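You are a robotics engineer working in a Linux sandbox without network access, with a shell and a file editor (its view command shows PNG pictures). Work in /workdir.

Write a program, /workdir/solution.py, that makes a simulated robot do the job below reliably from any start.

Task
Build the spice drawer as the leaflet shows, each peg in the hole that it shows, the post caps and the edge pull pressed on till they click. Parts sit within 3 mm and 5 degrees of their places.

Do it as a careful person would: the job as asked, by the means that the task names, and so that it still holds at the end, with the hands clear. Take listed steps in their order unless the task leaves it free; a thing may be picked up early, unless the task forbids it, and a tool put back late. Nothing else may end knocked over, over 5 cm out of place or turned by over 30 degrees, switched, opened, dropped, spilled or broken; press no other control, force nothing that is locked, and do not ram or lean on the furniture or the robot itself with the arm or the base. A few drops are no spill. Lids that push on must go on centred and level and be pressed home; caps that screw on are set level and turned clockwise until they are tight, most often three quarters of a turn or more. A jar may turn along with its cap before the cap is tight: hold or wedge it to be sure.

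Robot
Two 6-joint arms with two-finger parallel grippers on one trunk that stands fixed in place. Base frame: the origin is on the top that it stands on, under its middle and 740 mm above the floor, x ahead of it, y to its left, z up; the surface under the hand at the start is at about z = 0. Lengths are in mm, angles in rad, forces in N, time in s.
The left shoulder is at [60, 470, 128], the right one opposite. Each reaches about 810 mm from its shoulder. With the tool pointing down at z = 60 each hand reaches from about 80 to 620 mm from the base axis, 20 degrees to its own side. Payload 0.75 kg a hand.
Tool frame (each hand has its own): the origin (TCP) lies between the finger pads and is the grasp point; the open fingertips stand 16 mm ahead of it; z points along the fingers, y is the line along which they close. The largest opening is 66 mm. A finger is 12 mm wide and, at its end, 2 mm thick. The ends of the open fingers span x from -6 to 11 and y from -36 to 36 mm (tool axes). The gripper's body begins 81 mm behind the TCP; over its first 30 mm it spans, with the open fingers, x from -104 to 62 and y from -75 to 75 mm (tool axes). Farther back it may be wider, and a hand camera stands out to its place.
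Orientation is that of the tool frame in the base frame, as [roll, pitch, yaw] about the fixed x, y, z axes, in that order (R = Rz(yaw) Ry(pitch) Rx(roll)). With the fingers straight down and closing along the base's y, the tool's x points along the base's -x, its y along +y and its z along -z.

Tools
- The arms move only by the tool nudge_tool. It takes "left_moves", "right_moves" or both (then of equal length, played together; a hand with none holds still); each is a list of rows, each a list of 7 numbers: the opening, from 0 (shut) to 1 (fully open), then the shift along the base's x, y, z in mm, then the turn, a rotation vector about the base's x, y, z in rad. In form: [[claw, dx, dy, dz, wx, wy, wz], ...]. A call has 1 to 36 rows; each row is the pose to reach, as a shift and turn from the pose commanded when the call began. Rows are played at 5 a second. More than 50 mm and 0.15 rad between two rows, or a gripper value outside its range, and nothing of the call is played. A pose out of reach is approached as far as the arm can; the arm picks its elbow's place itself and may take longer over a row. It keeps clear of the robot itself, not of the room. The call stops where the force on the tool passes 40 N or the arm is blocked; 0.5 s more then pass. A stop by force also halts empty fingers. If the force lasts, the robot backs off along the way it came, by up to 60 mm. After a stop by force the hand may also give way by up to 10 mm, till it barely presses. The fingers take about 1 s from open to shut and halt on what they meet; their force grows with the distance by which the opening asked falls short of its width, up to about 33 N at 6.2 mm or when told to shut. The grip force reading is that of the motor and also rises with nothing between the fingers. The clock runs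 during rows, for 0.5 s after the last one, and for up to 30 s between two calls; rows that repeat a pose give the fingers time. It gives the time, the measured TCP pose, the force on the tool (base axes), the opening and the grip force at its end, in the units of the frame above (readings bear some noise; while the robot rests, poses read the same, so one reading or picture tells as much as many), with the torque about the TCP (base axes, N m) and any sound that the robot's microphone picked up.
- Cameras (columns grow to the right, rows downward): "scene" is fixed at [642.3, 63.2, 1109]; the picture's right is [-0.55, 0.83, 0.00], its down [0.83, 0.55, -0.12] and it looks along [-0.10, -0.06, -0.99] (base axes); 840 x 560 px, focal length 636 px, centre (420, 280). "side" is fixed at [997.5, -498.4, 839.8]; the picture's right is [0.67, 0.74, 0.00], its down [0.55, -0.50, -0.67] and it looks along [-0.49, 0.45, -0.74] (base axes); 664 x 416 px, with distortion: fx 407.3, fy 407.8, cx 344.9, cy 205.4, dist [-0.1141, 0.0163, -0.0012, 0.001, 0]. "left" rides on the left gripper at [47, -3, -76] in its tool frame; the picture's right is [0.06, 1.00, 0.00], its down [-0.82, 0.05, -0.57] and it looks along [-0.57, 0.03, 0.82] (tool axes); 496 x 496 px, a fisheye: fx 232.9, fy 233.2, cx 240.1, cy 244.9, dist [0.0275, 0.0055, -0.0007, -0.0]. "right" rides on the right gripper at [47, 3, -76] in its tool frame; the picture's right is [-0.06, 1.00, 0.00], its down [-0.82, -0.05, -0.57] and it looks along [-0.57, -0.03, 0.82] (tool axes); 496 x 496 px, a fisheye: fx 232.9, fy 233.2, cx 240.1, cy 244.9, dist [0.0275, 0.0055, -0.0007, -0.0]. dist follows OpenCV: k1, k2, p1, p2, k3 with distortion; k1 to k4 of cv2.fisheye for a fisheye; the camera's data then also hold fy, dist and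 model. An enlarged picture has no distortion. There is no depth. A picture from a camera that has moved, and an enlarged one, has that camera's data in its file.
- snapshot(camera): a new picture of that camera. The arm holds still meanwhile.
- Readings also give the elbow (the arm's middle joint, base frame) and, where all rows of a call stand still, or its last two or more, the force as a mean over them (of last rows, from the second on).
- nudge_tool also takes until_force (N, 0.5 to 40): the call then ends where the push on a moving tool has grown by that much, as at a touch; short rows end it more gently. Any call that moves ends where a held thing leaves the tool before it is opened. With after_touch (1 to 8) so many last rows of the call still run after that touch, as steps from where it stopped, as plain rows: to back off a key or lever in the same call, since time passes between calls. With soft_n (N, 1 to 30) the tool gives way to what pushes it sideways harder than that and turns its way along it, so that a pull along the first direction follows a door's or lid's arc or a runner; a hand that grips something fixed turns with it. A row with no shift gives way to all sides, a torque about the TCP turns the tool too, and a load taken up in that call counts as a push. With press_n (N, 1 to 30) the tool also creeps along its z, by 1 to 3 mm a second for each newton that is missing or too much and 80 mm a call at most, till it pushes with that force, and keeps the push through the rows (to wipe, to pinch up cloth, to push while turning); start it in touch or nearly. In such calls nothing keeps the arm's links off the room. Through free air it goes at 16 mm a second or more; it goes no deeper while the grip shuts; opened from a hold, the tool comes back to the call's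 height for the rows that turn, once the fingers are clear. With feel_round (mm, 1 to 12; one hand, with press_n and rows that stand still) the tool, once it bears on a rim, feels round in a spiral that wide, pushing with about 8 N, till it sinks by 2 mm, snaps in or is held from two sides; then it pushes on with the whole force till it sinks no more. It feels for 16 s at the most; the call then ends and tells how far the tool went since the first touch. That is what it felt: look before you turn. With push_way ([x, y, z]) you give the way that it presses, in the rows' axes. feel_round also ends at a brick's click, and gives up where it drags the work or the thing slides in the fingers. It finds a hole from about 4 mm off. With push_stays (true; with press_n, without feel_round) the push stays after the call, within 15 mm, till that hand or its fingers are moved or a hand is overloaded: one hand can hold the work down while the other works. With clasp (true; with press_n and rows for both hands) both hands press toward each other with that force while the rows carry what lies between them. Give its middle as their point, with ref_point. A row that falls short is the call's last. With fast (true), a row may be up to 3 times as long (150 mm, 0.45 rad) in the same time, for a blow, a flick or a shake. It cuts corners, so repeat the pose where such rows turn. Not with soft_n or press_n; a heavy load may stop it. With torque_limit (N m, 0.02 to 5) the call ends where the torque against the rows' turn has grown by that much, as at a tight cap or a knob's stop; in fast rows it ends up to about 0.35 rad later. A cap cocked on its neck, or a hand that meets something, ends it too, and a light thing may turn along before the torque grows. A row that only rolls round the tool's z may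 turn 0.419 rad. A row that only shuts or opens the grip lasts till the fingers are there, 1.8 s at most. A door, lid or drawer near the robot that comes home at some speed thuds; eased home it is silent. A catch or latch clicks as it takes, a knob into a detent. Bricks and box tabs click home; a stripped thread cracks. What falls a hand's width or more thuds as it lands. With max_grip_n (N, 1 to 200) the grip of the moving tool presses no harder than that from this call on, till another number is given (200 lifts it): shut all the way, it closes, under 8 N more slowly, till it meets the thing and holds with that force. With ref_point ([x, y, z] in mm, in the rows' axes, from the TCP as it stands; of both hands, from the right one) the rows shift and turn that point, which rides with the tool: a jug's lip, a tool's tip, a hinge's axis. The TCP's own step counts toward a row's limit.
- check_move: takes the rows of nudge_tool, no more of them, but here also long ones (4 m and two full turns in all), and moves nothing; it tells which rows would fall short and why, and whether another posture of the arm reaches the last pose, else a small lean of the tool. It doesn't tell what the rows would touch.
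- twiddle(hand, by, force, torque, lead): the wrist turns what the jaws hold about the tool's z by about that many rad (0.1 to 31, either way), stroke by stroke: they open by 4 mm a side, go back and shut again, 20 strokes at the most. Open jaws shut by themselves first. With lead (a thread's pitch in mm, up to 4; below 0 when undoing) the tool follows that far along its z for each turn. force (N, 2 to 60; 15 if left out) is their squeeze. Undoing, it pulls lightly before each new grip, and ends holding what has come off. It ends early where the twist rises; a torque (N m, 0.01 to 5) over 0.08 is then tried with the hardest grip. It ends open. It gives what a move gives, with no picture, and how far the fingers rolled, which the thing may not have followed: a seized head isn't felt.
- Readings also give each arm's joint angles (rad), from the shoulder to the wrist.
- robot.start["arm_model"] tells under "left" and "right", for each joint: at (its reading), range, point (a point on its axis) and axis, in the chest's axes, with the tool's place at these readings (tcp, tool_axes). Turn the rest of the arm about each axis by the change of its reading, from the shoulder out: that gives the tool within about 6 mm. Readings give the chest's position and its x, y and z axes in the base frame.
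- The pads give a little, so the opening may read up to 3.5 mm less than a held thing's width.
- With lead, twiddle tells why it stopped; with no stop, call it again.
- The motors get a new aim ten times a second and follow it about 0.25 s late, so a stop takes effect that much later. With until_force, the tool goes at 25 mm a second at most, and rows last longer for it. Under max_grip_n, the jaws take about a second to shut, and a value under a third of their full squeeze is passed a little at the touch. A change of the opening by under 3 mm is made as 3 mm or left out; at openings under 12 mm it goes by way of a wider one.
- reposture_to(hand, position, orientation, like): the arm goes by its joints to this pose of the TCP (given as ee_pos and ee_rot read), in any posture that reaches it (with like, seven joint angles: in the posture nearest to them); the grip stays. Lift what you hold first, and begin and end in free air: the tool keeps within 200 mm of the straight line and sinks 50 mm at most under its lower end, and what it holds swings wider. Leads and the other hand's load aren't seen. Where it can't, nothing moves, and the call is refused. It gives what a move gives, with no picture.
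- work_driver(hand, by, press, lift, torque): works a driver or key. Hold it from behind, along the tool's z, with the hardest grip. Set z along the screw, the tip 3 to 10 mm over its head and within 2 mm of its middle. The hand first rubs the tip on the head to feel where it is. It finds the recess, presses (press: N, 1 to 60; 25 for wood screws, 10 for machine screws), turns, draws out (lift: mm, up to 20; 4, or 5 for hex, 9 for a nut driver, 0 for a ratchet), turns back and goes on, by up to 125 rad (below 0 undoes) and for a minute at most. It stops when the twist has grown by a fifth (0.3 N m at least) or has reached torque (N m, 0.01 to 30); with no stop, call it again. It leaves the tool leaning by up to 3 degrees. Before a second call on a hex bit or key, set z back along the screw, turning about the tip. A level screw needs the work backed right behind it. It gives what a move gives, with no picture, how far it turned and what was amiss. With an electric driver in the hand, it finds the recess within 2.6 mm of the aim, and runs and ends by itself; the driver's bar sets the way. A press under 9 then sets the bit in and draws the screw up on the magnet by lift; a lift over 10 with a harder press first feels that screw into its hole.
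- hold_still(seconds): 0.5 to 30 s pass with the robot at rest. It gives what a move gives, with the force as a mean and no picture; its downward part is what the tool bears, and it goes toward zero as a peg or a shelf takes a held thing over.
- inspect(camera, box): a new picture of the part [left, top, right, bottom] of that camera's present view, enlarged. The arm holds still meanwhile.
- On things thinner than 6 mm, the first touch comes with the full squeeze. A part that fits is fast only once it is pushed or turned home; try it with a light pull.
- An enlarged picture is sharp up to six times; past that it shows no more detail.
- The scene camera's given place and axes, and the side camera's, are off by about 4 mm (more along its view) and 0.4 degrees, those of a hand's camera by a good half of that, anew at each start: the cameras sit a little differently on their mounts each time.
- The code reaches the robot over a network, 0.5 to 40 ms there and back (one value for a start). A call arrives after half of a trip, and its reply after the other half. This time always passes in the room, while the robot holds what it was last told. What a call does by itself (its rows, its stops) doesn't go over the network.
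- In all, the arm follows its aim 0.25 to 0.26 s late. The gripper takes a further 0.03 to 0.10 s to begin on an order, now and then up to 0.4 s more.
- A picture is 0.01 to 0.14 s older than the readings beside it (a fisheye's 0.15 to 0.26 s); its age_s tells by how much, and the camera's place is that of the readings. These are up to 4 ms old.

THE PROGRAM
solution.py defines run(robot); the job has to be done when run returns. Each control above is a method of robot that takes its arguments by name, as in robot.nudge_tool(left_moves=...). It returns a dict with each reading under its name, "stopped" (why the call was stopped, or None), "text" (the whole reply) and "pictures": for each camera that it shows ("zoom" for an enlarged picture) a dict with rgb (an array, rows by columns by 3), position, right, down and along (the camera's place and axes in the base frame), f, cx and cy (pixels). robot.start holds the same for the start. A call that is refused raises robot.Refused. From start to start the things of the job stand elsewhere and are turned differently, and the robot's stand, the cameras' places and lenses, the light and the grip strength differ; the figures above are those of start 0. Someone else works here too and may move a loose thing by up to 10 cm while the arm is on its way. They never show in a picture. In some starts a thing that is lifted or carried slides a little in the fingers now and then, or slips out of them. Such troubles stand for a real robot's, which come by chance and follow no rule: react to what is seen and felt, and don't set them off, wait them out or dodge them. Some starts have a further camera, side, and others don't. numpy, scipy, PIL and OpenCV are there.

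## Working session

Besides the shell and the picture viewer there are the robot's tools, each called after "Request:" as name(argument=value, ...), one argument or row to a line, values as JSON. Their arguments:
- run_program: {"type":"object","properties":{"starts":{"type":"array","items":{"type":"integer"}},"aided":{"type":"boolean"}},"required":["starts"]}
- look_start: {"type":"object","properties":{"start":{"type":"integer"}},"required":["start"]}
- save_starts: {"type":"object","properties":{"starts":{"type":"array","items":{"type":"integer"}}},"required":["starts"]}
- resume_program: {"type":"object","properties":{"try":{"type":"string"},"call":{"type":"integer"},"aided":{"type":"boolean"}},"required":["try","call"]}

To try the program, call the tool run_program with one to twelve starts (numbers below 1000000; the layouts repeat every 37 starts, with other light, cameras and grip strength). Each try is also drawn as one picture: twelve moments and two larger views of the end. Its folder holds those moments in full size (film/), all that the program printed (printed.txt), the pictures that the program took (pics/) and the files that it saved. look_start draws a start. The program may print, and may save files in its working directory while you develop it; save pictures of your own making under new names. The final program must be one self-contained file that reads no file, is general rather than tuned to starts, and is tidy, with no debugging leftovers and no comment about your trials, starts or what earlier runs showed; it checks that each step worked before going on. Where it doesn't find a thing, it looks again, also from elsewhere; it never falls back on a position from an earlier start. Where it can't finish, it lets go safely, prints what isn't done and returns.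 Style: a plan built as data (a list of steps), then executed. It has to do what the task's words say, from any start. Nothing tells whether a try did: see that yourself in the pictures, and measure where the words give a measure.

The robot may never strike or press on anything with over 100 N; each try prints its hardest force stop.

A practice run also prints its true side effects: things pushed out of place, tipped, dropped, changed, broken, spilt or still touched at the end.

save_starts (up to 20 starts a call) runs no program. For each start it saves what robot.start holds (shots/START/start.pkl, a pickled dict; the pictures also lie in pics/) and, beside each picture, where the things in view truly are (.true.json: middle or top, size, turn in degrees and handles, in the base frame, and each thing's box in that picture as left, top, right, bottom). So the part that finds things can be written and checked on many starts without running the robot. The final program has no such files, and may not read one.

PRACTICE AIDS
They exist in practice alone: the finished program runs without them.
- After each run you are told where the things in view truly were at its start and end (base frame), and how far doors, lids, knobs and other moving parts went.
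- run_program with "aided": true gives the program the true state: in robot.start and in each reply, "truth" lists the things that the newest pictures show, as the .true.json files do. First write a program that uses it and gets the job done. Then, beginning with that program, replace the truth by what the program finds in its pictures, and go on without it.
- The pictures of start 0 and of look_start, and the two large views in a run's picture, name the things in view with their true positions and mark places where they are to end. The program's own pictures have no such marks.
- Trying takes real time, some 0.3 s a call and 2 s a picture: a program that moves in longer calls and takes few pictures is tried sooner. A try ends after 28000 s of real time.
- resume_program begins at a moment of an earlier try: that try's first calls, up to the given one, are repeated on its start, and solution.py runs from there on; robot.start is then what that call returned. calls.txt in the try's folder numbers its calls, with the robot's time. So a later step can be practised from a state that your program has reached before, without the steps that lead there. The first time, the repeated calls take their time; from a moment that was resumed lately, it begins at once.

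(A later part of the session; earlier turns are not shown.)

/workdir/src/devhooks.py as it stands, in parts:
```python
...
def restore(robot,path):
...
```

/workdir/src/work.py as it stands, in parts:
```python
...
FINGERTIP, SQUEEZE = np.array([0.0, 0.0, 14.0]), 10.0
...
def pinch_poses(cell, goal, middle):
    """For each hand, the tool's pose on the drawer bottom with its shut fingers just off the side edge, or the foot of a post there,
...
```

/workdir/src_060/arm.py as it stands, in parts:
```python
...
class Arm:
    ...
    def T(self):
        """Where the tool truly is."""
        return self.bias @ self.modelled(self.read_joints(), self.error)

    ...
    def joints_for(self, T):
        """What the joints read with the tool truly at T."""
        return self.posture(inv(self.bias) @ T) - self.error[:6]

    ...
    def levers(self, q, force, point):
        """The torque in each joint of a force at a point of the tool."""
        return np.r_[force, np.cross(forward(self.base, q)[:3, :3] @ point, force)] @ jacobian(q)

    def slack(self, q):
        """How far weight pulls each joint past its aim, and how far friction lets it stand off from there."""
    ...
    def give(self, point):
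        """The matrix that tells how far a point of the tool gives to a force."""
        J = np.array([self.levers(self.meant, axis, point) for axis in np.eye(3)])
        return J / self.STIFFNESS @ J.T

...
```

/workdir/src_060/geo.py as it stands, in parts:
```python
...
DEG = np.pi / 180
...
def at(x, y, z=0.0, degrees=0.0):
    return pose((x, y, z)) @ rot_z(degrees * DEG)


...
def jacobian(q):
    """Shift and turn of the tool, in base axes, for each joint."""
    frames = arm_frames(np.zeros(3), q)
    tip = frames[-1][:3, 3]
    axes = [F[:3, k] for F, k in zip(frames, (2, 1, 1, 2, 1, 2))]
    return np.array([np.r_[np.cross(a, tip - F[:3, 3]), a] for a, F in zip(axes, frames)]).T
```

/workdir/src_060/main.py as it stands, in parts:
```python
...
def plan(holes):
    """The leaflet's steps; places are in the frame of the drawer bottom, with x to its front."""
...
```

```bash
cd /workdir && sed -n 110,200p runs/060_start138/log.txt | cut -c1-230
```

```text
  follow rack 0.83 [ 0.1  0.1 -0.  -0.  -0.   0. ] 
  #57 fit scene 0.81/1548 [510.3 327.3  19.    0.    0.   -0.1]
  follow tray 0.81 [ 0. -0.  0.  0.  0.  0.] 
  #58 above back 0.92/311 [ 0.1 -0.2 -0.  -0.1  0.  -0. ] err[ 0.4  2.3 -0. ] ribbed 0.90/290 [ 0.1 -0.2 -0.  -0.1  0.   0. ] err[ 0.5  2.2 -0. ] plain 0.96/230 [-0.1  0.2 -0.   0.1  0.  -0. ] err[-0.1  2.3 -0. ] long 0.93/251 [-0
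  #59 above cap 0.64/121 [-0.4  2.6 -0.   0.   0.  -0.1] cap 0.67/123 [ 0.4  1.9 -0.   0.  -0.  -0. ] oak 0.85/392 [ 0.   0.1 -0.   0.1 -0.  -0. ] err[1.  3.2 1.4]
  #60 above cap 0.66/122 [-0.   0.1  0.  -0.  -0.   0.1] cap 0.66/120 [-0. -0. -0.  0. -0. -0.] post 0.90/130 [-0.1  0.1 -0.   0.   0.  -0. ] err[0.  2.6 0.2] post 0.91/131 [-0.   0.1 -0.   0.   0.  -0. ] err[0.  2.8 0.2] post 0.9
  #61 above peg 0.74/149 [-0.   0.1  0.  -0.   0.  -0. ] err[ 0.   2.9 -0.9] peg 0.74/143 [-0.1  0.1  0.   0.   0.  -0. ] err[-0.4  3.2 -0.9]
  seen [ 9.7 -0.2  0.   0.   0.  -2.2]
  stance [-13.6 -11.5   0.   -0.   -0.    2.2] 19.3 room 10.0 as is 30.7
  pinch left 1.4 [-48.8 148.  -10. ] [ 4.5 -1.6 -8.8]
  pinch right 2.1 [  18.8 -148.   -10. ] [ 3.7  1.3 -9.2]
  #62 hand l drawer 0.88/401 caml [ 0.1  0.4  0.  -0.1  0.2  0.2]
  #63 hand r drawer 0.86/394 camr [ 0.5  1.1 -0.3  0.  -0.1 -0.3]
  tips [array([-47.3, 145.3,  -9.4]), array([  20.5, -145.8,   -9.5])] [array([-5. ,  8.2,  4.8]), array([-2.7, -7.4,  3.8])] [array([0., 0., 0.]), array([0., 0., 0.])]
  tips [array([-47.4, 144.4,  -9.5]), array([  21.3, -146.5,   -9.2])] [array([-7. , 15.1,  9.8]), array([ 2.7, -9.8,  4.8])] [array([0., 0., 0.]), array([0., 0., 0.])]
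   ! 188 nudge_tool ['stops so far: 1', 'stopped in row 6 (right hand): the arm was blocked (hand on something outside); the commanded pose is now the measured one']
  tips [array([-49.2, 143. ,  -9.7]), array([  21.7, -147.3,   -8.8])] [array([ 0.2,  0.1, -0.4]), array([-2.3, -2.5, -0.4])] [array([0., 0., 0.]), array([0., 0., 0.])]
TROUBLE the arms met something as they took hold of the drawer bottom call 188 
  #64 at the trouble
   miss l [ 3.3 -3.   8.1] [ -1. -12.  -6.  17.  -4. -14.]
   miss r [ 5.   4.6 16.4] [  1. -15. -18.  -1.  -5.   1.]
  #65 fit scene 0.89/720 [505.   39.5  22.    0.    0.   19.8]
  follow drawer bottom 0.89 [ 0.5 -1.8 -0.   0.  -0.   0.6] from home [-19.4 -11.1  -0.    0.    0.   22.4]
  #66 fit scene 0.84/2190 [ 525.2 -282.7    9.     0.    -0.    -0.1]
  follow rack 0.84 [ 0.1  0.  -0.  -0.  -0.  -0. ] 
  #67 fit scene 0.80/1542 [510.3 327.3  19.    0.    0.   -0.1]
  follow tray 0.80 [-0. -0.  0.  0.  0.  0.] 
  #68 above back 0.92/311 [ 0.1 -0.1 -0.  -0.   0.   0. ] err[ 0.4  2.3 -0. ] ribbed 0.90/285 [ 0.  -0.1 -0.  -0.   0.   0. ] err[ 0.5  2.2 -0. ] plain 0.96/230 [-0.   0.1 -0.   0.   0.   0. ] err[-0.1  2.3 -0. ] long 0.92/244 [-0
  #69 above cap 0.69/121 [-0.   0.6 -0.  -0.  -0.   0.1] cap 0.67/123 [ 0.   0.3 -0.  -0.  -0.   0.1] oak 0.86/391 [ 0.  0. -0.  0. -0. -0.] err[1.  3.2 1.4]
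  #70 above cap 0.66/122 [-0.   0.1  0.  -0.  -0.   0. ] cap 0.64/120 [ 0.  0. -0.  0.  0.  0.] post 0.90/126 [-0.   0.1  0.   0.   0.  -0. ] err[0.  2.6 0.2] post 0.91/128 [-0.   0.1 -0.   0.   0.  -0. ] err[0.  2.8 0.2] post 0.9
  #71 above peg 0.74/149 [-0.  0. -0. -0.  0.  0.] err[ 0.   2.9 -0.9] peg 0.74/143 [-0.  0. -0.  0.  0. -0.] err[-0.4  3.2 -0.9]
  stance [-14.2  -9.6   0.   -0.   -0.    1.6] 16.2 room 10.0 as is 32.8
  pinch left 1.3 [-46.5 148.  -10. ] [ 4.5 -1.6 -8.8]
  pinch right 2.0 [  16.5 -148.   -10. ] [ 3.7  1.3 -9.2]
  #72 hand l drawer 0.85/396 caml [-0.1  0.5  0.2 -0.   0.2  0.2]
  #73 hand r drawer 0.86/402 camr [ 0.1  0.9  0.3 -0.1  0.  -0.2]
  tips [array([-45.4, 145.6, -10.9]), array([  17. , -146. ,  -10.1])] [array([-6.2,  9.8,  5.9]), array([-5.5, -8. ,  1.9])] [array([0., 0., 0.]), array([0., 0., 0.])]
  tips [array([-45.4, 145.3, -10.9]), array([  17.6, -146.1,  -10.2])] [array([-10.1,  17.3,   9.7]), array([ -1.6, -12.2,   2.5])] [array([0., 0., 0.]), array([0., 0., 0.])]
   ! 217 nudge_tool ['stops so far: 2', 'stopped in row 6 (right hand): the arm was blocked (hand on something outside); the commanded pose is now the measured one']
  tips [array([-46.4, 144.9, -11.3]), array([  17.5, -146.6,   -9.9])] [array([-1. ,  0.6,  0.2]), array([-3.1, -2.1, -0.6])] [array([0., 0., 0.]), array([0., 0., 0.])]
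TROUBLE the arms met something as they took hold of the drawer bottom call 217 
  #74 at the trouble
   miss l [ 4.1 -3.1  8.3] [  0. -11.  -8.  14.  -4.  -7.]
   miss r [ 4.7  4.2 15.5] [  1.  -9. -29.   0.   9.   2.]
  #75 fit scene 0.90/720 [505.9  39.3  22.    0.    0.   20.3]
  follow drawer bottom 0.90 [ 0.7 -0.5  0.   0.   0.   0.4] from home [-18.5 -11.3  -0.    0.    0.   22.8]
  #76 fit scene 0.84/2178 [ 525.3 -282.6    9.     0.    -0.    -0.1]
  follow rack 0.84 [ 0.1  0.1 -0.  -0.  -0.  -0. ] 
  #77 fit scene 0.80/1536 [510.2 327.3  19.    0.    0.   -0. ]
  follow tray 0.80 [-0. -0.  0.  0.  0.  0.] 
  #78 above back 0.92/311 [ 0.1 -0.1 -0.  -0.  -0.  -0. ] err[ 0.4  2.3 -0. ] ribbed 0.90/284 [ 0.  -0.1 -0.  -0.   0.  -0. ] err[ 0.5  2.2 -0. ] plain 0.96/230 [-0.   0.1 -0.   0.   0.   0. ] err[-0.1  2.3 -0. ] long 0.93/239 [-0
  #79 above cap 0.69/121 [-0.   0.1 -0.  -0.  -0.   0.1] cap 0.68/123 [ 0.   0.  -0.  -0.  -0.   0.1] oak 0.86/391 [ 0.  0. -0.  0. -0.  0.] err[1.  3.2 1.4]
  #80 above cap 0.66/122 [ 0.  0. -0. -0. -0.  0.] cap 0.65/120 [ 0.  0. -0.  0.  0.  0.] post 0.90/125 [-0.   0.1  0.   0.   0.  -0. ] err[0.  2.6 0.2] post 0.91/125 [-0.   0.1 -0.   0.   0.  -0. ] err[0.  2.8 0.2] post 0.91/127 
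  #81 above peg 0.74/149 [-0.  0. -0. -0.  0. -0.] err[ 0.   2.9 -0.9] peg 0.74/143 [-0.  0. -0.  0.  0. -0.] err[-0.4  3.2 -0.9]
  stance [-15.   -8.9   0.   -0.   -0.    1.2] 19.2 room 10.0 as is 32.5
  pinch left 1.3 [-44.7 148.  -10. ] [ 4.5 -1.6 -8.8]
  pinch right 2.0 [  14.7 -148.   -10. ] [ 3.7  1.3 -9.2]
  #82 hand l drawer 0.86/402 caml [-0.   0.2  0.1 -0.   0.2  0.1]
  #83 hand r drawer 0.90/411 camr [ 0.3 -0.6  0.  -0.   0.1  0.1]
  tips [array([-43.8, 145.7, -10.6]), array([  15.1, -145.2,  -10.7])] [array([-8.7,  9.1,  6.5]), array([-2.9, -5.2,  2.8])] [array([0., 0., 0.]), array([0., 0., 0.])]
  tips [array([-43.9, 145.6, -10.7]), array([  15.3, -145.6,  -10.7])] [array([-9.9, 15.9,  8.2]), array([  2.7, -11.7,   2.7])] [array([0., 0., 0.]), array([0., 0., 0.])]
   ! 246 nudge_tool ['stops so far: 3', 'stopped in row 6 (right hand): the arm was blocked (hand on something outside); the commanded pose is now the measured one']
  tips [array([-44.8, 145.8, -11.2]), array([  14.6, -145.7,  -10.4])] [array([-1. ,  1.6,  0.2]), array([-3.8, -2.8,  0.6])] [array([0., 0., 0.]), array([0., 0., 0.])]
TROUBLE the arms met something as they took hold of the drawer bottom call 246 
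  #84 at the trouble
   miss l [ 3.8 -1.6  7.3] [  2.  -8. -11.   4.   6.   5.]
   miss r [ 3.8  3.5 15.5] [  0. -17. -13.   2.  -3.  -2.]
  #85 fit scene 0.89/719 [506.1  39.2  22.    0.    0.   20.3]
  follow drawer bottom 0.89 [ 0.1 -0.1  0.   0.   0.   0.1] from home [-18.4 -11.3   0.    0.    0.   22.9]
  #86 fit scene 0.85/2166 [ 525.4 -282.6    9.    -0.    -0.    -0.1]
  follow rack 0.85 [ 0.1  0.  -0.  -0.  -0.  -0. ] 
  #87 fit scene 0.79/1531 [510.2 327.3  19.    0.    0.   -0. ]
  follow tray 0.79 [-0. -0.  0.  0.  0.  0.] 
  #88 above back 0.92/311 [ 0.  -0.1 -0.  -0.   0.   0. ] err[ 0.4  2.3 -0. ] ribbed 0.90/283 [ 0.  -0.1 -0.  -0.   0.   0. ] err[ 0.4  2.1 -0. ] plain 0.97/228 [-0.   0.1 -0.  -0.   0.   0. ] err[-0.1  2.3 -0. ] long 0.92/236 [-0
  #89 above cap 0.69/121 [-0.   0.  -0.  -0.   0.   0.1] cap 0.68/123 [ 0.  -0.  -0.  -0.  -0.   0.1] oak 0.85/391 [ 0.  0. -0.  0. -0.  0.] err[1.  3.2 1.4]
  #90 above cap 0.66/122 [ 0.  0. -0. -0. -0. -0.] cap 0.64/120 [-0.  0. -0.  0. -0. -0.] post 0.90/123 [-0.  0. -0.  0.  0.  0.] err[-0.   2.6  0.2] post 0.91/123 [-0.  0. -0.  0.  0. -0.] err[0.  2.8 0.2] post 0.91/124 [ 0.  0. 
  #91 above peg 0.74/149 [-0. -0. -0. -0.  0. -0.] err[ 0.   2.9 -0.9] peg 0.74/143 [-0. -0. -0.  0.  0.  0.] err[-0.4  3.2 -0.9]
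  stance [-15.1  -8.8   0.   -0.   -0.    1.1] 19.5 room 10.0 as is 32.2
  pinch left 1.3 [-44.5 148.  -10. ] [ 4.5 -1.6 -8.8]
  pinch right 2.0 [  14.5 -148.   -10. ] [ 3.7  1.3 -9.2]
  #92 hand l drawer 0.86/400 caml [-0.1  0.7  0.3  0.1  0.2  0.1]
  #93 hand r drawer 0.84/415 camr [-0.2  1.4  0.7 -0.   0.1 -0.2]
  tips [array([-42.8, 146. , -11.7]), array([  15.7, -145.2,   -9. ])] [array([-5.7,  8.5,  4.9]), array([-5.9, -7.4,  2. ])] [array([0., 0., 0.]), array([0., 0., 0.])]
  tips [array([-42.5, 145.1, -11.2]), array([  17.6, -146.3,   -8.9])] [array([-7. , 15.3,  6.5]), array([ -1.1, -12.6,   4.7])] [array([0., 0., 0.]), array([0., 0., 0.])]
   ! 275 nudge_tool ['stops so far: 4', 'stopped in row 6 (right hand): the arm was blocked (hand on something outside); the commanded pose is now the measured one']
  tips [array([-44.3, 143.6, -11.7]), array([  17.9, -147. ,   -8.5])] [array([-0.5,  0.5,  0.1]), array([-3.5, -1.9,  0.4])] [array([0., 0., 0.]), array([0., 0., 0.])]
TROUBLE the arms met something as they took hold of the drawer bottom call 275 
  #94 at the trouble
   miss l [ 3.8 -2.5  8.1] [  2. -11.  -9.   6.  -1.   4.]
   miss r [ 4.6  4.  15. ] [  0. -11. -22.   1.   1.   1.]
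  #95 fit scene 0.90/720 [507.5  38.1  22.    0.    0.   21. ]
```

```bash
cd /workdir && ls runs/060_start138 | head -50 | tr '\n' ' '; sed -n 184,190p runs/060_start138/calls.txt | cut -c1-400; cat src/devhooks.py; cat rp.py; grep -c "blocked" runs/060_*/log.txt runs/057_*/log.txt
```

```text
calls.txt cp_00.pkl cp_01.pkl cp_02.pkl cp_03.pkl cp_04.pkl cp_05.pkl cp_06.pkl cp_07.pkl cp_08.pkl cp_09.pkl cp_10.pkl cp_11.pkl cp_12.pkl cp_13.pkl cp_14.pkl cp_15.pkl cp_16.pkl cp_17.pkl cp_18.pkl cp_19.pkl cp_20.pkl cp_21.pkl cp_22.pkl cp_23.pkl cp_99.pkl film film.png log.txt misses.pkl pics printed.txt seen solution.py 184 341.4 s inspect
185 345.9 s nudge_tool
186 347.6 s nudge_tool
187 349.3 s nudge_tool
188 351.1 s nudge_tool
189 351.2 s inspect
190 352.5 s nudge_tool

import pickle, os, time, traceback
np.set_printoptions(precision=1, suppress=True, linewidth=220)
LOG=open(os.environ.get('DEVLOG','log.txt'),'w'); T0=time.time(); CALLS=[0]; SHOT=[0]; PICDIR=os.environ.get('DEVPIC','seen'); os.makedirs(PICDIR,exist_ok=True)
TRUTH=[]
def log(*a): print(*a,file=LOG,flush=True)
def vec(T): d=as_vector(T); return np.r_[d[:3],d[3:]/DEG]
def called(name,arguments,reply):
    CALLS[0]+=1
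    if reply.get('truth'): TRUTH[:]=reply['truth']
    extra=[l[:260] for l in reply['text'].split('\n') if l.strip() and not l.startswith(('left_','right_','time','chest','Picture','picture'))]
    if name not in('snapshot','inspect') and (reply.get('stopped') or any(k in reply['text'] for k in('heard','short'))): log('   !',CALLS[0],name,[e for e in extra if 'joints allow' not in e])
def overlay(sight,view,scale=1):
    im=np.ascontiguousarray((255*(view.rgb[...,::-1]/255.)**.7).astype(np.uint8))
    if scale!=1: im=cv2.resize(im,None,fx=scale,fy=scale,interpolation=cv2.INTER_CUBIC)
    for b in sight.bodies:
        if not b.used: continue
        P,D=sight.outline(b,view,6/scale)
        if not len(P): continue
        _,uv,n=sight.normals(b,view,P,D); pl,st=sight.steps(view,uv,n,3)
        for p,o in zip(uv,((st>FAINT*1.5)&(np.abs(pl)<1.3)).any(1)):
            q=np.round((p+.5)*scale-.5).astype(int); im[q[1]:q[1]+2,q[0]:q[0]+2]=(0,255,0) if o else (255,0,255)
    return im
def shown(tag,sight,bodies,free,cell):
    SHOT[0]+=1; ims=[overlay(sight,v,1 if v.width>600 or len(sight.views)>2 else 1.3) for v in sight.views]
    ims=[np.pad(i,((0,max(j.shape[0] for j in ims)-i.shape[0]),(0,0),(0,0))) for i in ims]
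    cv2.imwrite('%s/%03d.jpg'%(PICDIR,SHOT[0]),np.hstack(ims),[1,85])
    txt=[]
    for t,b in bodies.items():
        if isinstance(t,str):
            if b.sigma is not None: txt.append('cam%s %s'%(t[0],vec(inv(cell.eye(t))@b.T)))
        elif b.used and t is None: txt.append('%.2f/%d %s'%(b.score,b.count,vec(b.T)))
        elif b.used and b.count:
            s='%s %.2f/%d'%(t.kind.name.split()[0],b.score,b.count)
            if t not in free and t.kind is not BOTTOM_KIND and (b.score>.4 or b.count<40): continue
            if t in free:
                before=inv(t.holder.camera_in_tool)@t.local if b.carrier else t.T; s+=' %s'%vec(inv(before@b.pivot)@b.T@b.pivot)
                s+=truly(t,b.placed)
            txt.append(s)
    log('  #%d'%SHOT[0],tag,*txt)
KINDS={k.name:k for k in list(globals().values()) if isinstance(k,Kind)}
ARM_KEYS='mount error sightings bias aim meant aim_known trim push lead claw load_width grasp'.split()
def snapshot_state(cell):
    def ref(h): return None if h is None else h.hand if isinstance(h,Arm) else cell.things.index(h)
    return dict(strayed=[t.strayed for t in cell.things],things=[(t.kind.name,t.local,ref(t.holder),t.fitted) for t in cell.things],board=ref(cell.board),scene=cell.scene,wood=cell.wood,home=cell.home,calls=CALLS[0],
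        now={k:v for k,v in cell.link.now.items() if k not in('pictures','text','arm_model','truth')},
        lenses={k:dict(v.__dict__,cache={},rgb=None) for k,v in cell.link.lenses.items()},
        arms={h:dict({k:getattr(a,k) for k in ARM_KEYS},load=ref(a.load)) for h,a in zip(SIDE,cell.arms)})
def checkpoint(cell,tag,**extra):
    pickle.dump(dict(snapshot_state(cell),extra=extra),open('cp_%s.pkl'%tag,'wb'))
    log('== checkpoint',tag,'call',CALLS[0],'robot time',cell.link.now['time'],'real %.0f'%(time.time()-T0),'cpu %.0f'%time.process_time(),'MB',__import__('resource').getrusage(0).ru_maxrss//1024)
def dump(cell,views,free,used,offsets):
    if os.environ.get('DEVLOG'): return
    import hashlib; ix=cell.things.index
    pickle.dump(dict(snapshot_state(cell),views=[dict(v.__dict__,cache={},rgb=hashlib.md5(np.ascontiguousarray(v.rgb).tobytes()).hexdigest()) for v in views],
        free={ix(t):s for t,s in free.items()},used=[ix(t) for t in used],offsets=next((k for k,v in globals().items() if v is offsets and v is not None),None)),open('%s/%03d.pkl'%(PICDIR,SHOT[0]+1),'wb'))
def restore(robot,path):
    d=pickle.load(open(path,'rb')); cell=Cell.__new__(Cell); L=cell.link=Link.__new__(Link); L.robot=robot; L.clicks=0; L.now=dict(robot.start if robot else d['now']); L.lenses={}
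    for k,v in d['lenses'].items(): L.lenses[k]=View.__new__(View); L.lenses[k].__dict__.update(v)
    cell.arms=[Arm(L,h) for h in SIDE]; arms=dict(zip(SIDE,cell.arms)); cell.arms[0].other,cell.arms[1].other=cell.arms[::-1]; cell.scene,cell.wood,cell.random=d['scene'],d['wood'],np.random.default_rng(0); CALLS[0]=d['calls']
    cell.things=[Thing(KINDS[k],T) for k,T,_,_ in d['things']]
    def ref(h): return None if h is None else arms[h] if isinstance(h,str) else cell.things[h]
    for t,(_,_,h,f) in zip(cell.things,d['things']): t.holder,t.fitted=ref(h),f
    for t,s in zip(cell.things,d.get('strayed',[])): t.strayed=s
    for h,a in arms.items(): a.grasp=SAME; a.__dict__.update(d['arms'][h]); a.load=ref(a.load)
    cell.board=ref(d['board']); cell.home=d.get('home',cell.board.T); cell.last_views=[]
    if not isinstance(cell.wood,dict): cell.wood={'scene':cell.wood}
    return cell,d.get('extra',d)
MISSES=[]
def tripped(cell):
    SHOT[0]+=1
    try: cv2.imwrite('%s/%03d.jpg'%(PICDIR,SHOT[0]),cell.link.close_up('scene',cell.scene,around((450,0,0),260)).rgb[...,::-1]); log('  #%d at the trouble'%SHOT[0])
    except Exception as e: log(e)
def missed(arm,miss):
    d=(jacobian(arm.meant)@miss)[:3]; MISSES.append((arm.hand,arm.load.kind.name if arm.load else '',arm.meant,miss,arm.trim,d))
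    if norm(d)>3.5: log('   miss',arm.hand[0],d,(miss*1e3).round())
def truly(t,W):
    same=[x for x in TRUTH if t.kind.name in x['name']]
    if not same: return ''
    m=apply(W,t.kind.shape.middle); x=min(same,key=lambda x:norm(x['centre']-m))
    return ' err%s'%(m-x['centre'])
"""offline replay of from_hand dumps"""
import os,sys,glob,hashlib,pickle,json
os.environ['DEVLOG']='/tmp/devlog.txt'; os.environ['DEVPIC']='/tmp/seen'
for _f in 'geo cam shapes fit find kinds plan arm cell survey carry work main devhooks'.split():
    exec(compile(open(f'/workdir/src/{_f}.py').read(),f'/workdir/src/{_f}.py','exec'))
np.set_printoptions(precision=1, suppress=True, linewidth=200)
def pic_index(run):
    f=run+'/index.pkl'
    if not os.path.exists(f):
        pickle.dump({hashlib.md5(np.ascontiguousarray(cv2.imread(p)[...,::-1]).tobytes()).hexdigest():p for p in glob.glob(run+'/pics/*.png')},open(f,'wb'))
    return pickle.load(open(f,'rb'))
def case(run,n):
    run=glob.glob('/workdir/runs/%s*'%run)[0] if not os.path.isdir(run) else run
    cell,d=restore(None,'%s/seen/%03d.pkl'%(run,n)); ix=pic_index(run); views=[]
    for v in d['views']:
        w=View.__new__(View); w.camera=d.get('hand'); w.__dict__.update(v); w.rgb=np.ascontiguousarray(cv2.imread(ix[v['rgb']])[...,::-1]); views.append(w)
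    T=cell.things
    cell.last_views=views
    return cell,list(zip(views[::2],views[1::2])),{T[i]:s for i,s in d['free'].items()},[T[i] for i in d['used']],globals().get(d.get('offsets'))
def cases(run): return sorted(int(os.path.basename(p)[:3]) for p in glob.glob('/workdir/runs/%s*/seen/*.pkl'%run))
def residuals(sight,body,view,reach=4):
    """edge points (body frame), outward-signed misses in mm, ok mask"""
    P,D=sight.outline(body,view,3); X,uv,n=sight.normals(body,view,P,D); pl,st=sight.steps(view,uv,n,reach)
    G=np.stack([((view.project(X+0.05*e)-uv)*n).sum(1)/0.05 for e in np.eye(3)],1)@sight.in_camera(body,view)[:3,:3]
    return P,D,G,pl,st
runs/060_start138/log.txt:9
runs/060_start139/log.txt:11
runs/060_start140/log.txt:3
runs/060_start141/log.txt:0
runs/060_start142/log.txt:0
runs/060_start143/log.txt:0
runs/060_start144/log.txt:0
runs/060_start145/log.txt:0
runs/060_start146/log.txt:0
runs/060_start147/log.txt:1
runs/060_start148/log.txt:0
runs/060_start149/log.txt:1
runs/057_start126/log.txt:0
runs/057_start127/log.txt:0
runs/057_start128/log.txt:1
runs/057_start129/log.txt:0
runs/057_start130/log.txt:2
runs/057_start131/log.txt:0
runs/057_start132/log.txt:0
runs/057_start133/log.txt:0
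runs/057_start134/log.txt:0
runs/057_start135/log.txt:0
runs/057_start136/log.txt:0
runs/057_start137/log.txt:2
```

```bash
cd /workdir && for r in 060_start138 060_start139 060_start140 060_start147 060_start149 057_start128 057_start130 057_start137; do echo "=== $r"; grep -B1 -A1 "blocked" runs/$r/log.txt | cut -c1-215 | sed 's/array//g; s/; the commanded pose is now the measured one//; s/stops so far//' | head -24; done | head -120
```

```text
=== 060_start138
  tips [([-47.4, 144.4,  -9.5]), ([  21.3, -146.5,   -9.2])] [([-7. , 15.1,  9.8]), ([ 2.7, -9.8,  4.8])] [([0., 0., 0.]), ([0., 0., 0.])]
   ! 188 nudge_tool [': 1', 'stopped in row 6 (right hand): the arm was blocked (hand on something outside)']
  tips [([-49.2, 143. ,  -9.7]), ([  21.7, -147.3,   -8.8])] [([ 0.2,  0.1, -0.4]), ([-2.3, -2.5, -0.4])] [([0., 0., 0.]), ([0., 0., 0.])]
--
  tips [([-45.4, 145.3, -10.9]), ([  17.6, -146.1,  -10.2])] [([-10.1,  17.3,   9.7]), ([ -1.6, -12.2,   2.5])] [([0., 0., 0.]), ([0., 0., 0.])]
   ! 217 nudge_tool [': 2', 'stopped in row 6 (right hand): the arm was blocked (hand on something outside)']
  tips [([-46.4, 144.9, -11.3]), ([  17.5, -146.6,   -9.9])] [([-1. ,  0.6,  0.2]), ([-3.1, -2.1, -0.6])] [([0., 0., 0.]), ([0., 0., 0.])]
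--
  tips [([-43.9, 145.6, -10.7]), ([  15.3, -145.6,  -10.7])] [([-9.9, 15.9,  8.2]), ([  2.7, -11.7,   2.7])] [([0., 0., 0.]), ([0., 0., 0.])]
   ! 246 nudge_tool [': 3', 'stopped in row 6 (right hand): the arm was blocked (hand on something outside)']
  tips [([-44.8, 145.8, -11.2]), ([  14.6, -145.7,  -10.4])] [([-1. ,  1.6,  0.2]), ([-3.8, -2.8,  0.6])] [([0., 0., 0.]), ([0., 0., 0.])]
--
  tips [([-42.5, 145.1, -11.2]), ([  17.6, -146.3,   -8.9])] [([-7. , 15.3,  6.5]), ([ -1.1, -12.6,   4.7])] [([0., 0., 0.]), ([0., 0., 0.])]
   ! 275 nudge_tool [': 4', 'stopped in row 6 (right hand): the arm was blocked (hand on something outside)']
  tips [([-44.3, 143.6, -11.7]), ([  17.9, -147. ,   -8.5])] [([-0.5,  0.5,  0.1]), ([-3.5, -1.9,  0.4])] [([0., 0., 0.]), ([0., 0., 0.])]
--
  tips [([-31.6, 147.5, -13. ]), ([  27. , -144.7,   -9.6])] [([ 1. , 17.2,  2.8]), ([-12.2, -23.8,   5. ])] [([0., 0., 0.]), ([0., 0., 0.])]
   ! 336 nudge_tool [': 5', 'stopped in row 8 (left hand): the arm was blocked (hand on something outside)']
  tips [([-21.8, 155.7,  -9.3]), ([  16.3, -138.5,   -8.3])] [([-4.2,  2.6,  0.4]), ([ 1.6,  0.9, -0.4])] [([0., 0., 0.]), ([0., 0., 0.])]
--
  tips [([-31.4, 146.6, -11. ]), ([   1.8, -145.9,  -11.5])] [([-1.2, 17.4,  4.8]), ([-14.5, -25. ,   8.4])] [([0., 0., 0.]), ([0., 0., 0.])]
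   ! 364 nudge_tool [': 6', 'stopped in row 9 (left hand): the arm was blocked (hand on something outside)']
  tips [([-21.2, 157.3,  -9.9]), ([  -9.1, -136.3,  -10.5])] [([-0.1,  0.6,  0.7]), ([-0.7,  0. , -0.1])] [([0., 0., 0.]), ([0., 0., 0.])]
--
=== 060_start139
  slid 0.5 [ 0.2  3.5  0.  -0.  -0.  -0.7]
   ! 154 nudge_tool [': 1', 'stopped in row 6 (left hand): the arm was blocked (hand on something outside)']
  tips [([  1.1, 151.5, -10.5]), ([ -77.1, -140.1,  -12.1])] [([ 3.8, -1.9, -0.3]), ([-2.9, -3. ,  0.2])] [([-0.7, -0.5,  0. ]), ([-1.9, -2.5,  0. ])]
--
  slid 0.2 [-1.3  5.7  0.  -0.  -0.  -2.5]
   ! 767 nudge_tool [': 2', 'stopped in row 4 (left hand): the arm was blocked (hand on something outside)']
  tips [([ -1.8, 155. , -11.5]), ([ -22.7, -136.3,  -11.1])] [([-3.9,  3.1, -0.1]), ([-0.1, -0.5,  3.1])] [([-1.1, -0.3,  0. ]), ([ 0.7, -1. ,  0. ])]
--
  slid 0.5 [-1.4  3.   0.  -0.  -0.   0.9]
   ! 1655 nudge_tool [': 3', 'stopped in row 4 (left hand): the arm was blocked (hand on something outside)']
  tips [([-17.6, 149.6, -12.9]), ([ -17.3, -140.8,  -13.8])] [([ 2.7, -1.6,  0.6]), ([-0.6, -0.7,  0.6])] [([ 3.8, -3.5,  0. ]), ([-2.1, -2.2,  0. ])]
--
  slid 0.5 [1.1 2.1 0.  0.  0.  1.1]
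   ! 1689 nudge_tool [': 4', 'stopped in row 5 (left hand): the arm was blocked (hand on something outside)']
  tips [([ -7.9, 149.1, -13.8]), ([ -23. , -146.4,  -15.4])] [([ 2.5, -1.5, -0.8]), ([-1.5, -1.3,  0.4])] [([ 3.3, -2.9,  0. ]), ([-1.7, -0.9,  0. ])]
--
  slid 0.2 [-1.7  1.1 -0.   0.  -0.   1.6]
   ! 1758 nudge_tool [': 5', 'stopped in row 9 (left hand): the arm was blocked (hand on something outside)']
  tips [([ -2.8, 148.4, -14.8]), ([ -23.4, -146.5,  -15.6])] [([-3. ,  1.6,  0.1]), ([-0.8, -1.2, -0.2])] [([ 2.7, -2.3,  0. ]), ([-0.6, -0.2,  0. ])]
--
  slid 0.2 [-1.6  0.8  0.   0.   0.   1.5]
   ! 1795 nudge_tool [': 6', 'stopped in row 9 (left hand): the arm was blocked (hand on something outside)']
  tips [([ -4.1, 147.3, -14.8]), ([ -23.7, -146.6,  -15.6])] [([-2.6,  0.9,  0.8]), ([-2., -1., -1.])] [([ 2.6, -2.1,  0. ]), ([-0.5, -0.1,  0. ])]
--
=== 060_start140
  slid 0.5 [-0.8  7.3  0.   0.  -0.  -1.6]
   ! 147 nudge_tool [': 1', 'stopped in row 5 (left hand): the arm was blocked (hand on something outside)']
  tips [([ 27.6, 151.5, -13.6]), ([ -53.5, -131.9,   -8.2])] [([-1.3,  0.6,  0.2]), ([-4.3, -4. ,  6. ])] [([-0.1, -1.4,  0. ]), ([-0.6, -3.2,  0. ])]
--
  slid 0.2 [ 1.8  2.1  0.  -0.   0.  -0.4]
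   ! 181 nudge_tool [': 2', 'stopped in row 6 (left hand): the arm was blocked (hand on something outside)']
  tips [([  9.5, 150.4, -15.1]), ([ -36.8, -141.3,  -11.9])] [([-4. ,  0.7,  0.3]), ([-1.1, -1.3,  0.4])] [([-0.8,  0.3,  0. ]), ([-0.7, -0.8,  0. ])]
--
  slid 0.5 [ 2.4  4.6  0.  -0.   0.  -0.6]
   ! 212 nudge_tool [': 3', 'stopped in row 3 (left hand): the arm was blocked (hand on something outside)']
  tips [([  2.6, 153.6, -10.8]), ([  26.1, -141. ,  -13. ])] [([-2.3,  2. , -0.5]), ([-1.3, -2.2, -0.7])] [([-2.3,  0.5,  0. ]), ([-2.1, -2.1,  0. ])]
=== 060_start147
  slid 0.2 [-0.7  4.6 -0.   0.   0.  -0.3]
   ! 185 nudge_tool [': 1', 'stopped in row 4 (left hand): the arm was blocked (hand on something outside)']
  tips [([ -0.6, 155.5, -15.1]), ([ -28.7, -136.1,  -10.8])] [([-1.9,  1.7,  0.2]), ([-0.8, -1.7, -0.7])] [([ 0.5, -1. ,  0. ]), ([-0.9, -1.3,  0. ])]
=== 060_start149
  tips [([-13.5, 144.3, -11.3]), ([  13.5, -146.8,   -9.4])] [([ 7. , 13.6,  3.7]), ([ -4.2, -14.8,   4.5])] [([0., 0., 0.]), ([0., 0., 0.])]
   ! 257 nudge_tool [': 1', 'stopped in row 4 (left hand): the arm was blocked (hand on something outside)']
  tips [([-10.2, 148. , -10.5]), ([  11.9, -143.3,   -9.2])] [([-3.7,  2.1, -1.3]), ([-0.6, -0.2, -0.6])] [([0., 0., 0.]), ([0., 0., 0.])]
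=== 057_start128
  slid 0.5 [ 2.8  3.7  0.  -0.   0.  -0.9]
   ! 149 nudge_tool [': 1', 'stopped in row 9 (left hand): the arm was blocked (hand on something outside)']
  tips [([ 29.1, 147. ,  -8.6]), ([ -79.4, -141.4,   -4.7])] [([ 0.1,  0.6, -0.5]), ([-0.6, -1.6, -0.2])] [([-1.9,  0.3,  0. ]), ([-2.2, -2.5,  0. ])]
=== 057_start130
  tips [([-16.9, 150. , -10.1]), ([  -9.9, -146.3,  -11.3])] [([-2. , 21.4,  3.6]), ([-13.8, -21.3,   8.7])] [([0., 0., 0.]), ([0., 0., 0.])]
   ! 195 nudge_tool [': 1', 'stopped in row 4 (left hand): the arm was blocked (hand on something outside)']
  tips [([ -9.1, 150.3,  -9.5]), ([  -8.5, -146.5,  -11.1])] [([-2.4,  3.5, -0.7]), ([-1.2, -2.2,  5.2])] [([0., 0., 0.]), ([0., 0., 0.])]
--
  tips [([-16.9, 149.7, -10.7]), ([ -11.3, -147.3,  -13. ])] [([ 3.4, 15.6,  8.3]), ([ -9.1, -17. ,  11.4])] [([0., 0., 0.]), ([0., 0., 0.])]
   ! 226 nudge_tool [': 2', 'stopped in row 5 (left hand): the arm was blocked (hand on something outside)']
  tips [([ -8.6, 149.6,  -9.8]), ([ -10.4, -147.7,  -12.7])] [([-1.1,  1.9,  0.1]), ([ 0. , -0.6, -0.5])] [([0., 0., 0.]), ([0., 0., 0.])]
=== 057_start137
  slid 0.5 [ 4.3  0.9 -0.  -0.  -0.   1.9]
   ! 148 nudge_tool [': 1', 'stopped in row 9 (left hand): the arm was blocked (hand on something outside)']
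  tips [([  2.7, 146.6,  -7.4]), ([ -82.2, -146.6,   -9.8])] [([ 2.6, -0.5, -0.1]), ([-1.1, -1.7,  1.9])] [([-0.5,  0.2,  0. ]), ([-3.8, -0.6,  0. ])]
--
  tips [([-28.1, 144.4, -11.1]), ([ -50.6, -146.3,  -11.4])] [([ 2.7, 18.3,  1. ]), ([ -7.7, -17. ,   7.6])] [([0., 0., 0.]), ([0., 0., 0.])]
   ! 180 nudge_tool [': 2', 'stopped in row 7 (left hand): the arm was blocked (hand on something outside)']
  tips [([-26.8, 145.1, -10.9]), ([ -47.4, -145.4,  -11.4])] [([ 1.8, -0.9,  0.5]), ([-0.8, -0.8, -0.1])] [([0., 0., 0.]), ([0., 0., 0.])]
```

```bash
cd /workdir && cat > t5.py <<'E'
from rp import *
cell,_=restore(None,'runs/060_start138/cp_01.pkl')
holes=[(0,0)]*4
steps=[s for s in plan(holes) if isinstance(s,Step)]
b=cell.board
for goal in (b.T, b.T@at(-15,-9,0,1)):
  holds=pinch_poses(cell,goal,-15)
  for arm,h in holds.items():
    q=arm.joints_for(b.T@h); arm.meant=q
    F=-b.T[:3,1]*arm.side*10
    push=arm.levers(q,F,FINGERTIP)/arm.STIFFNESS
    sag,fr=arm.slack(q)
    print(arm.hand,q,'push mrad',push*1e3,'sag',sag*1e3,'fr',fr*1e3,'offset',arm.give(FINGERTIP)@F, 'with sag', (jacobian(q)@(push-sag))[:3], (jacobian(q)@(push-sag))[3:]/DEG)
E
./py t5.py; tail -4 /tmp/devlog.txt
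```

```text
left [-0.5  0.7  1.2 -0.1  1.2  1.3] push mrad [-108.9   -1.9   -5.9  -23.1  -21.5    0. ] sag [-0.4 22.3  9.4  1.6 -0.1  0.1] fr [ 5.2 13.9  7.8  1.5  1.4  4.2] offset [-25.6 -56.6   3.6] with sag [-21.1 -58.7  18.2] [-2.7 -2.5 -5.6]
right [ 0.7  0.7  1.2 -0.2  0.8  0.3] push mrad [105.1  -3.1  -9.3  13.7 -41.6   0. ] sag [-1.3 24.5 10.   1.4  4.  -1.3] fr [ 5.2 14.5  7.8  1.5  1.4  4.2] offset [-32.4  59.1   7.9] with sag [-28.2  62.6  26. ] [ 4.1 -3.4  6.2]
left [-0.5  0.8  1.1 -0.1  1.2  1.3] push mrad [-113.7   -1.8   -5.3  -23.8  -21.2   -0. ] sag [-0.4 23.4  9.5  1.6 -0.1  0.1] fr [ 5.2 14.4  7.8  1.5  1.4  4.2] offset [-27.4 -61.3   3.5] with sag [-22.8 -63.3  19.2] [-2.8 -2.5 -5.9]
right [ 0.7  0.8  1.1 -0.1  1.   0. ] push mrad [106.   -3.   -8.4  17.1 -38.    0. ] sag [-1.3 25.3 10.1  0.8  3.5 -1.3] fr [ 5.2 14.9  7.8  1.5  1.4  4.2] offset [-33.   59.4   6.7] with sag [-28.9  62.8  25.3] [ 3.9 -3.3  5.9]
  pinch left 0.7 [-15. 148. -10.] [ 0.  -2.  -9.8]
  pinch right 1.2 [  10. -148.  -10.] [ 3.4  1.9 -9.2]
  pinch left 0.7 [  6. 148. -10.] [ 0.  -2.  -9.8]
  pinch right 1.4 [  14. -148.  -10.] [ 2.3  1.9 -9.6]
```

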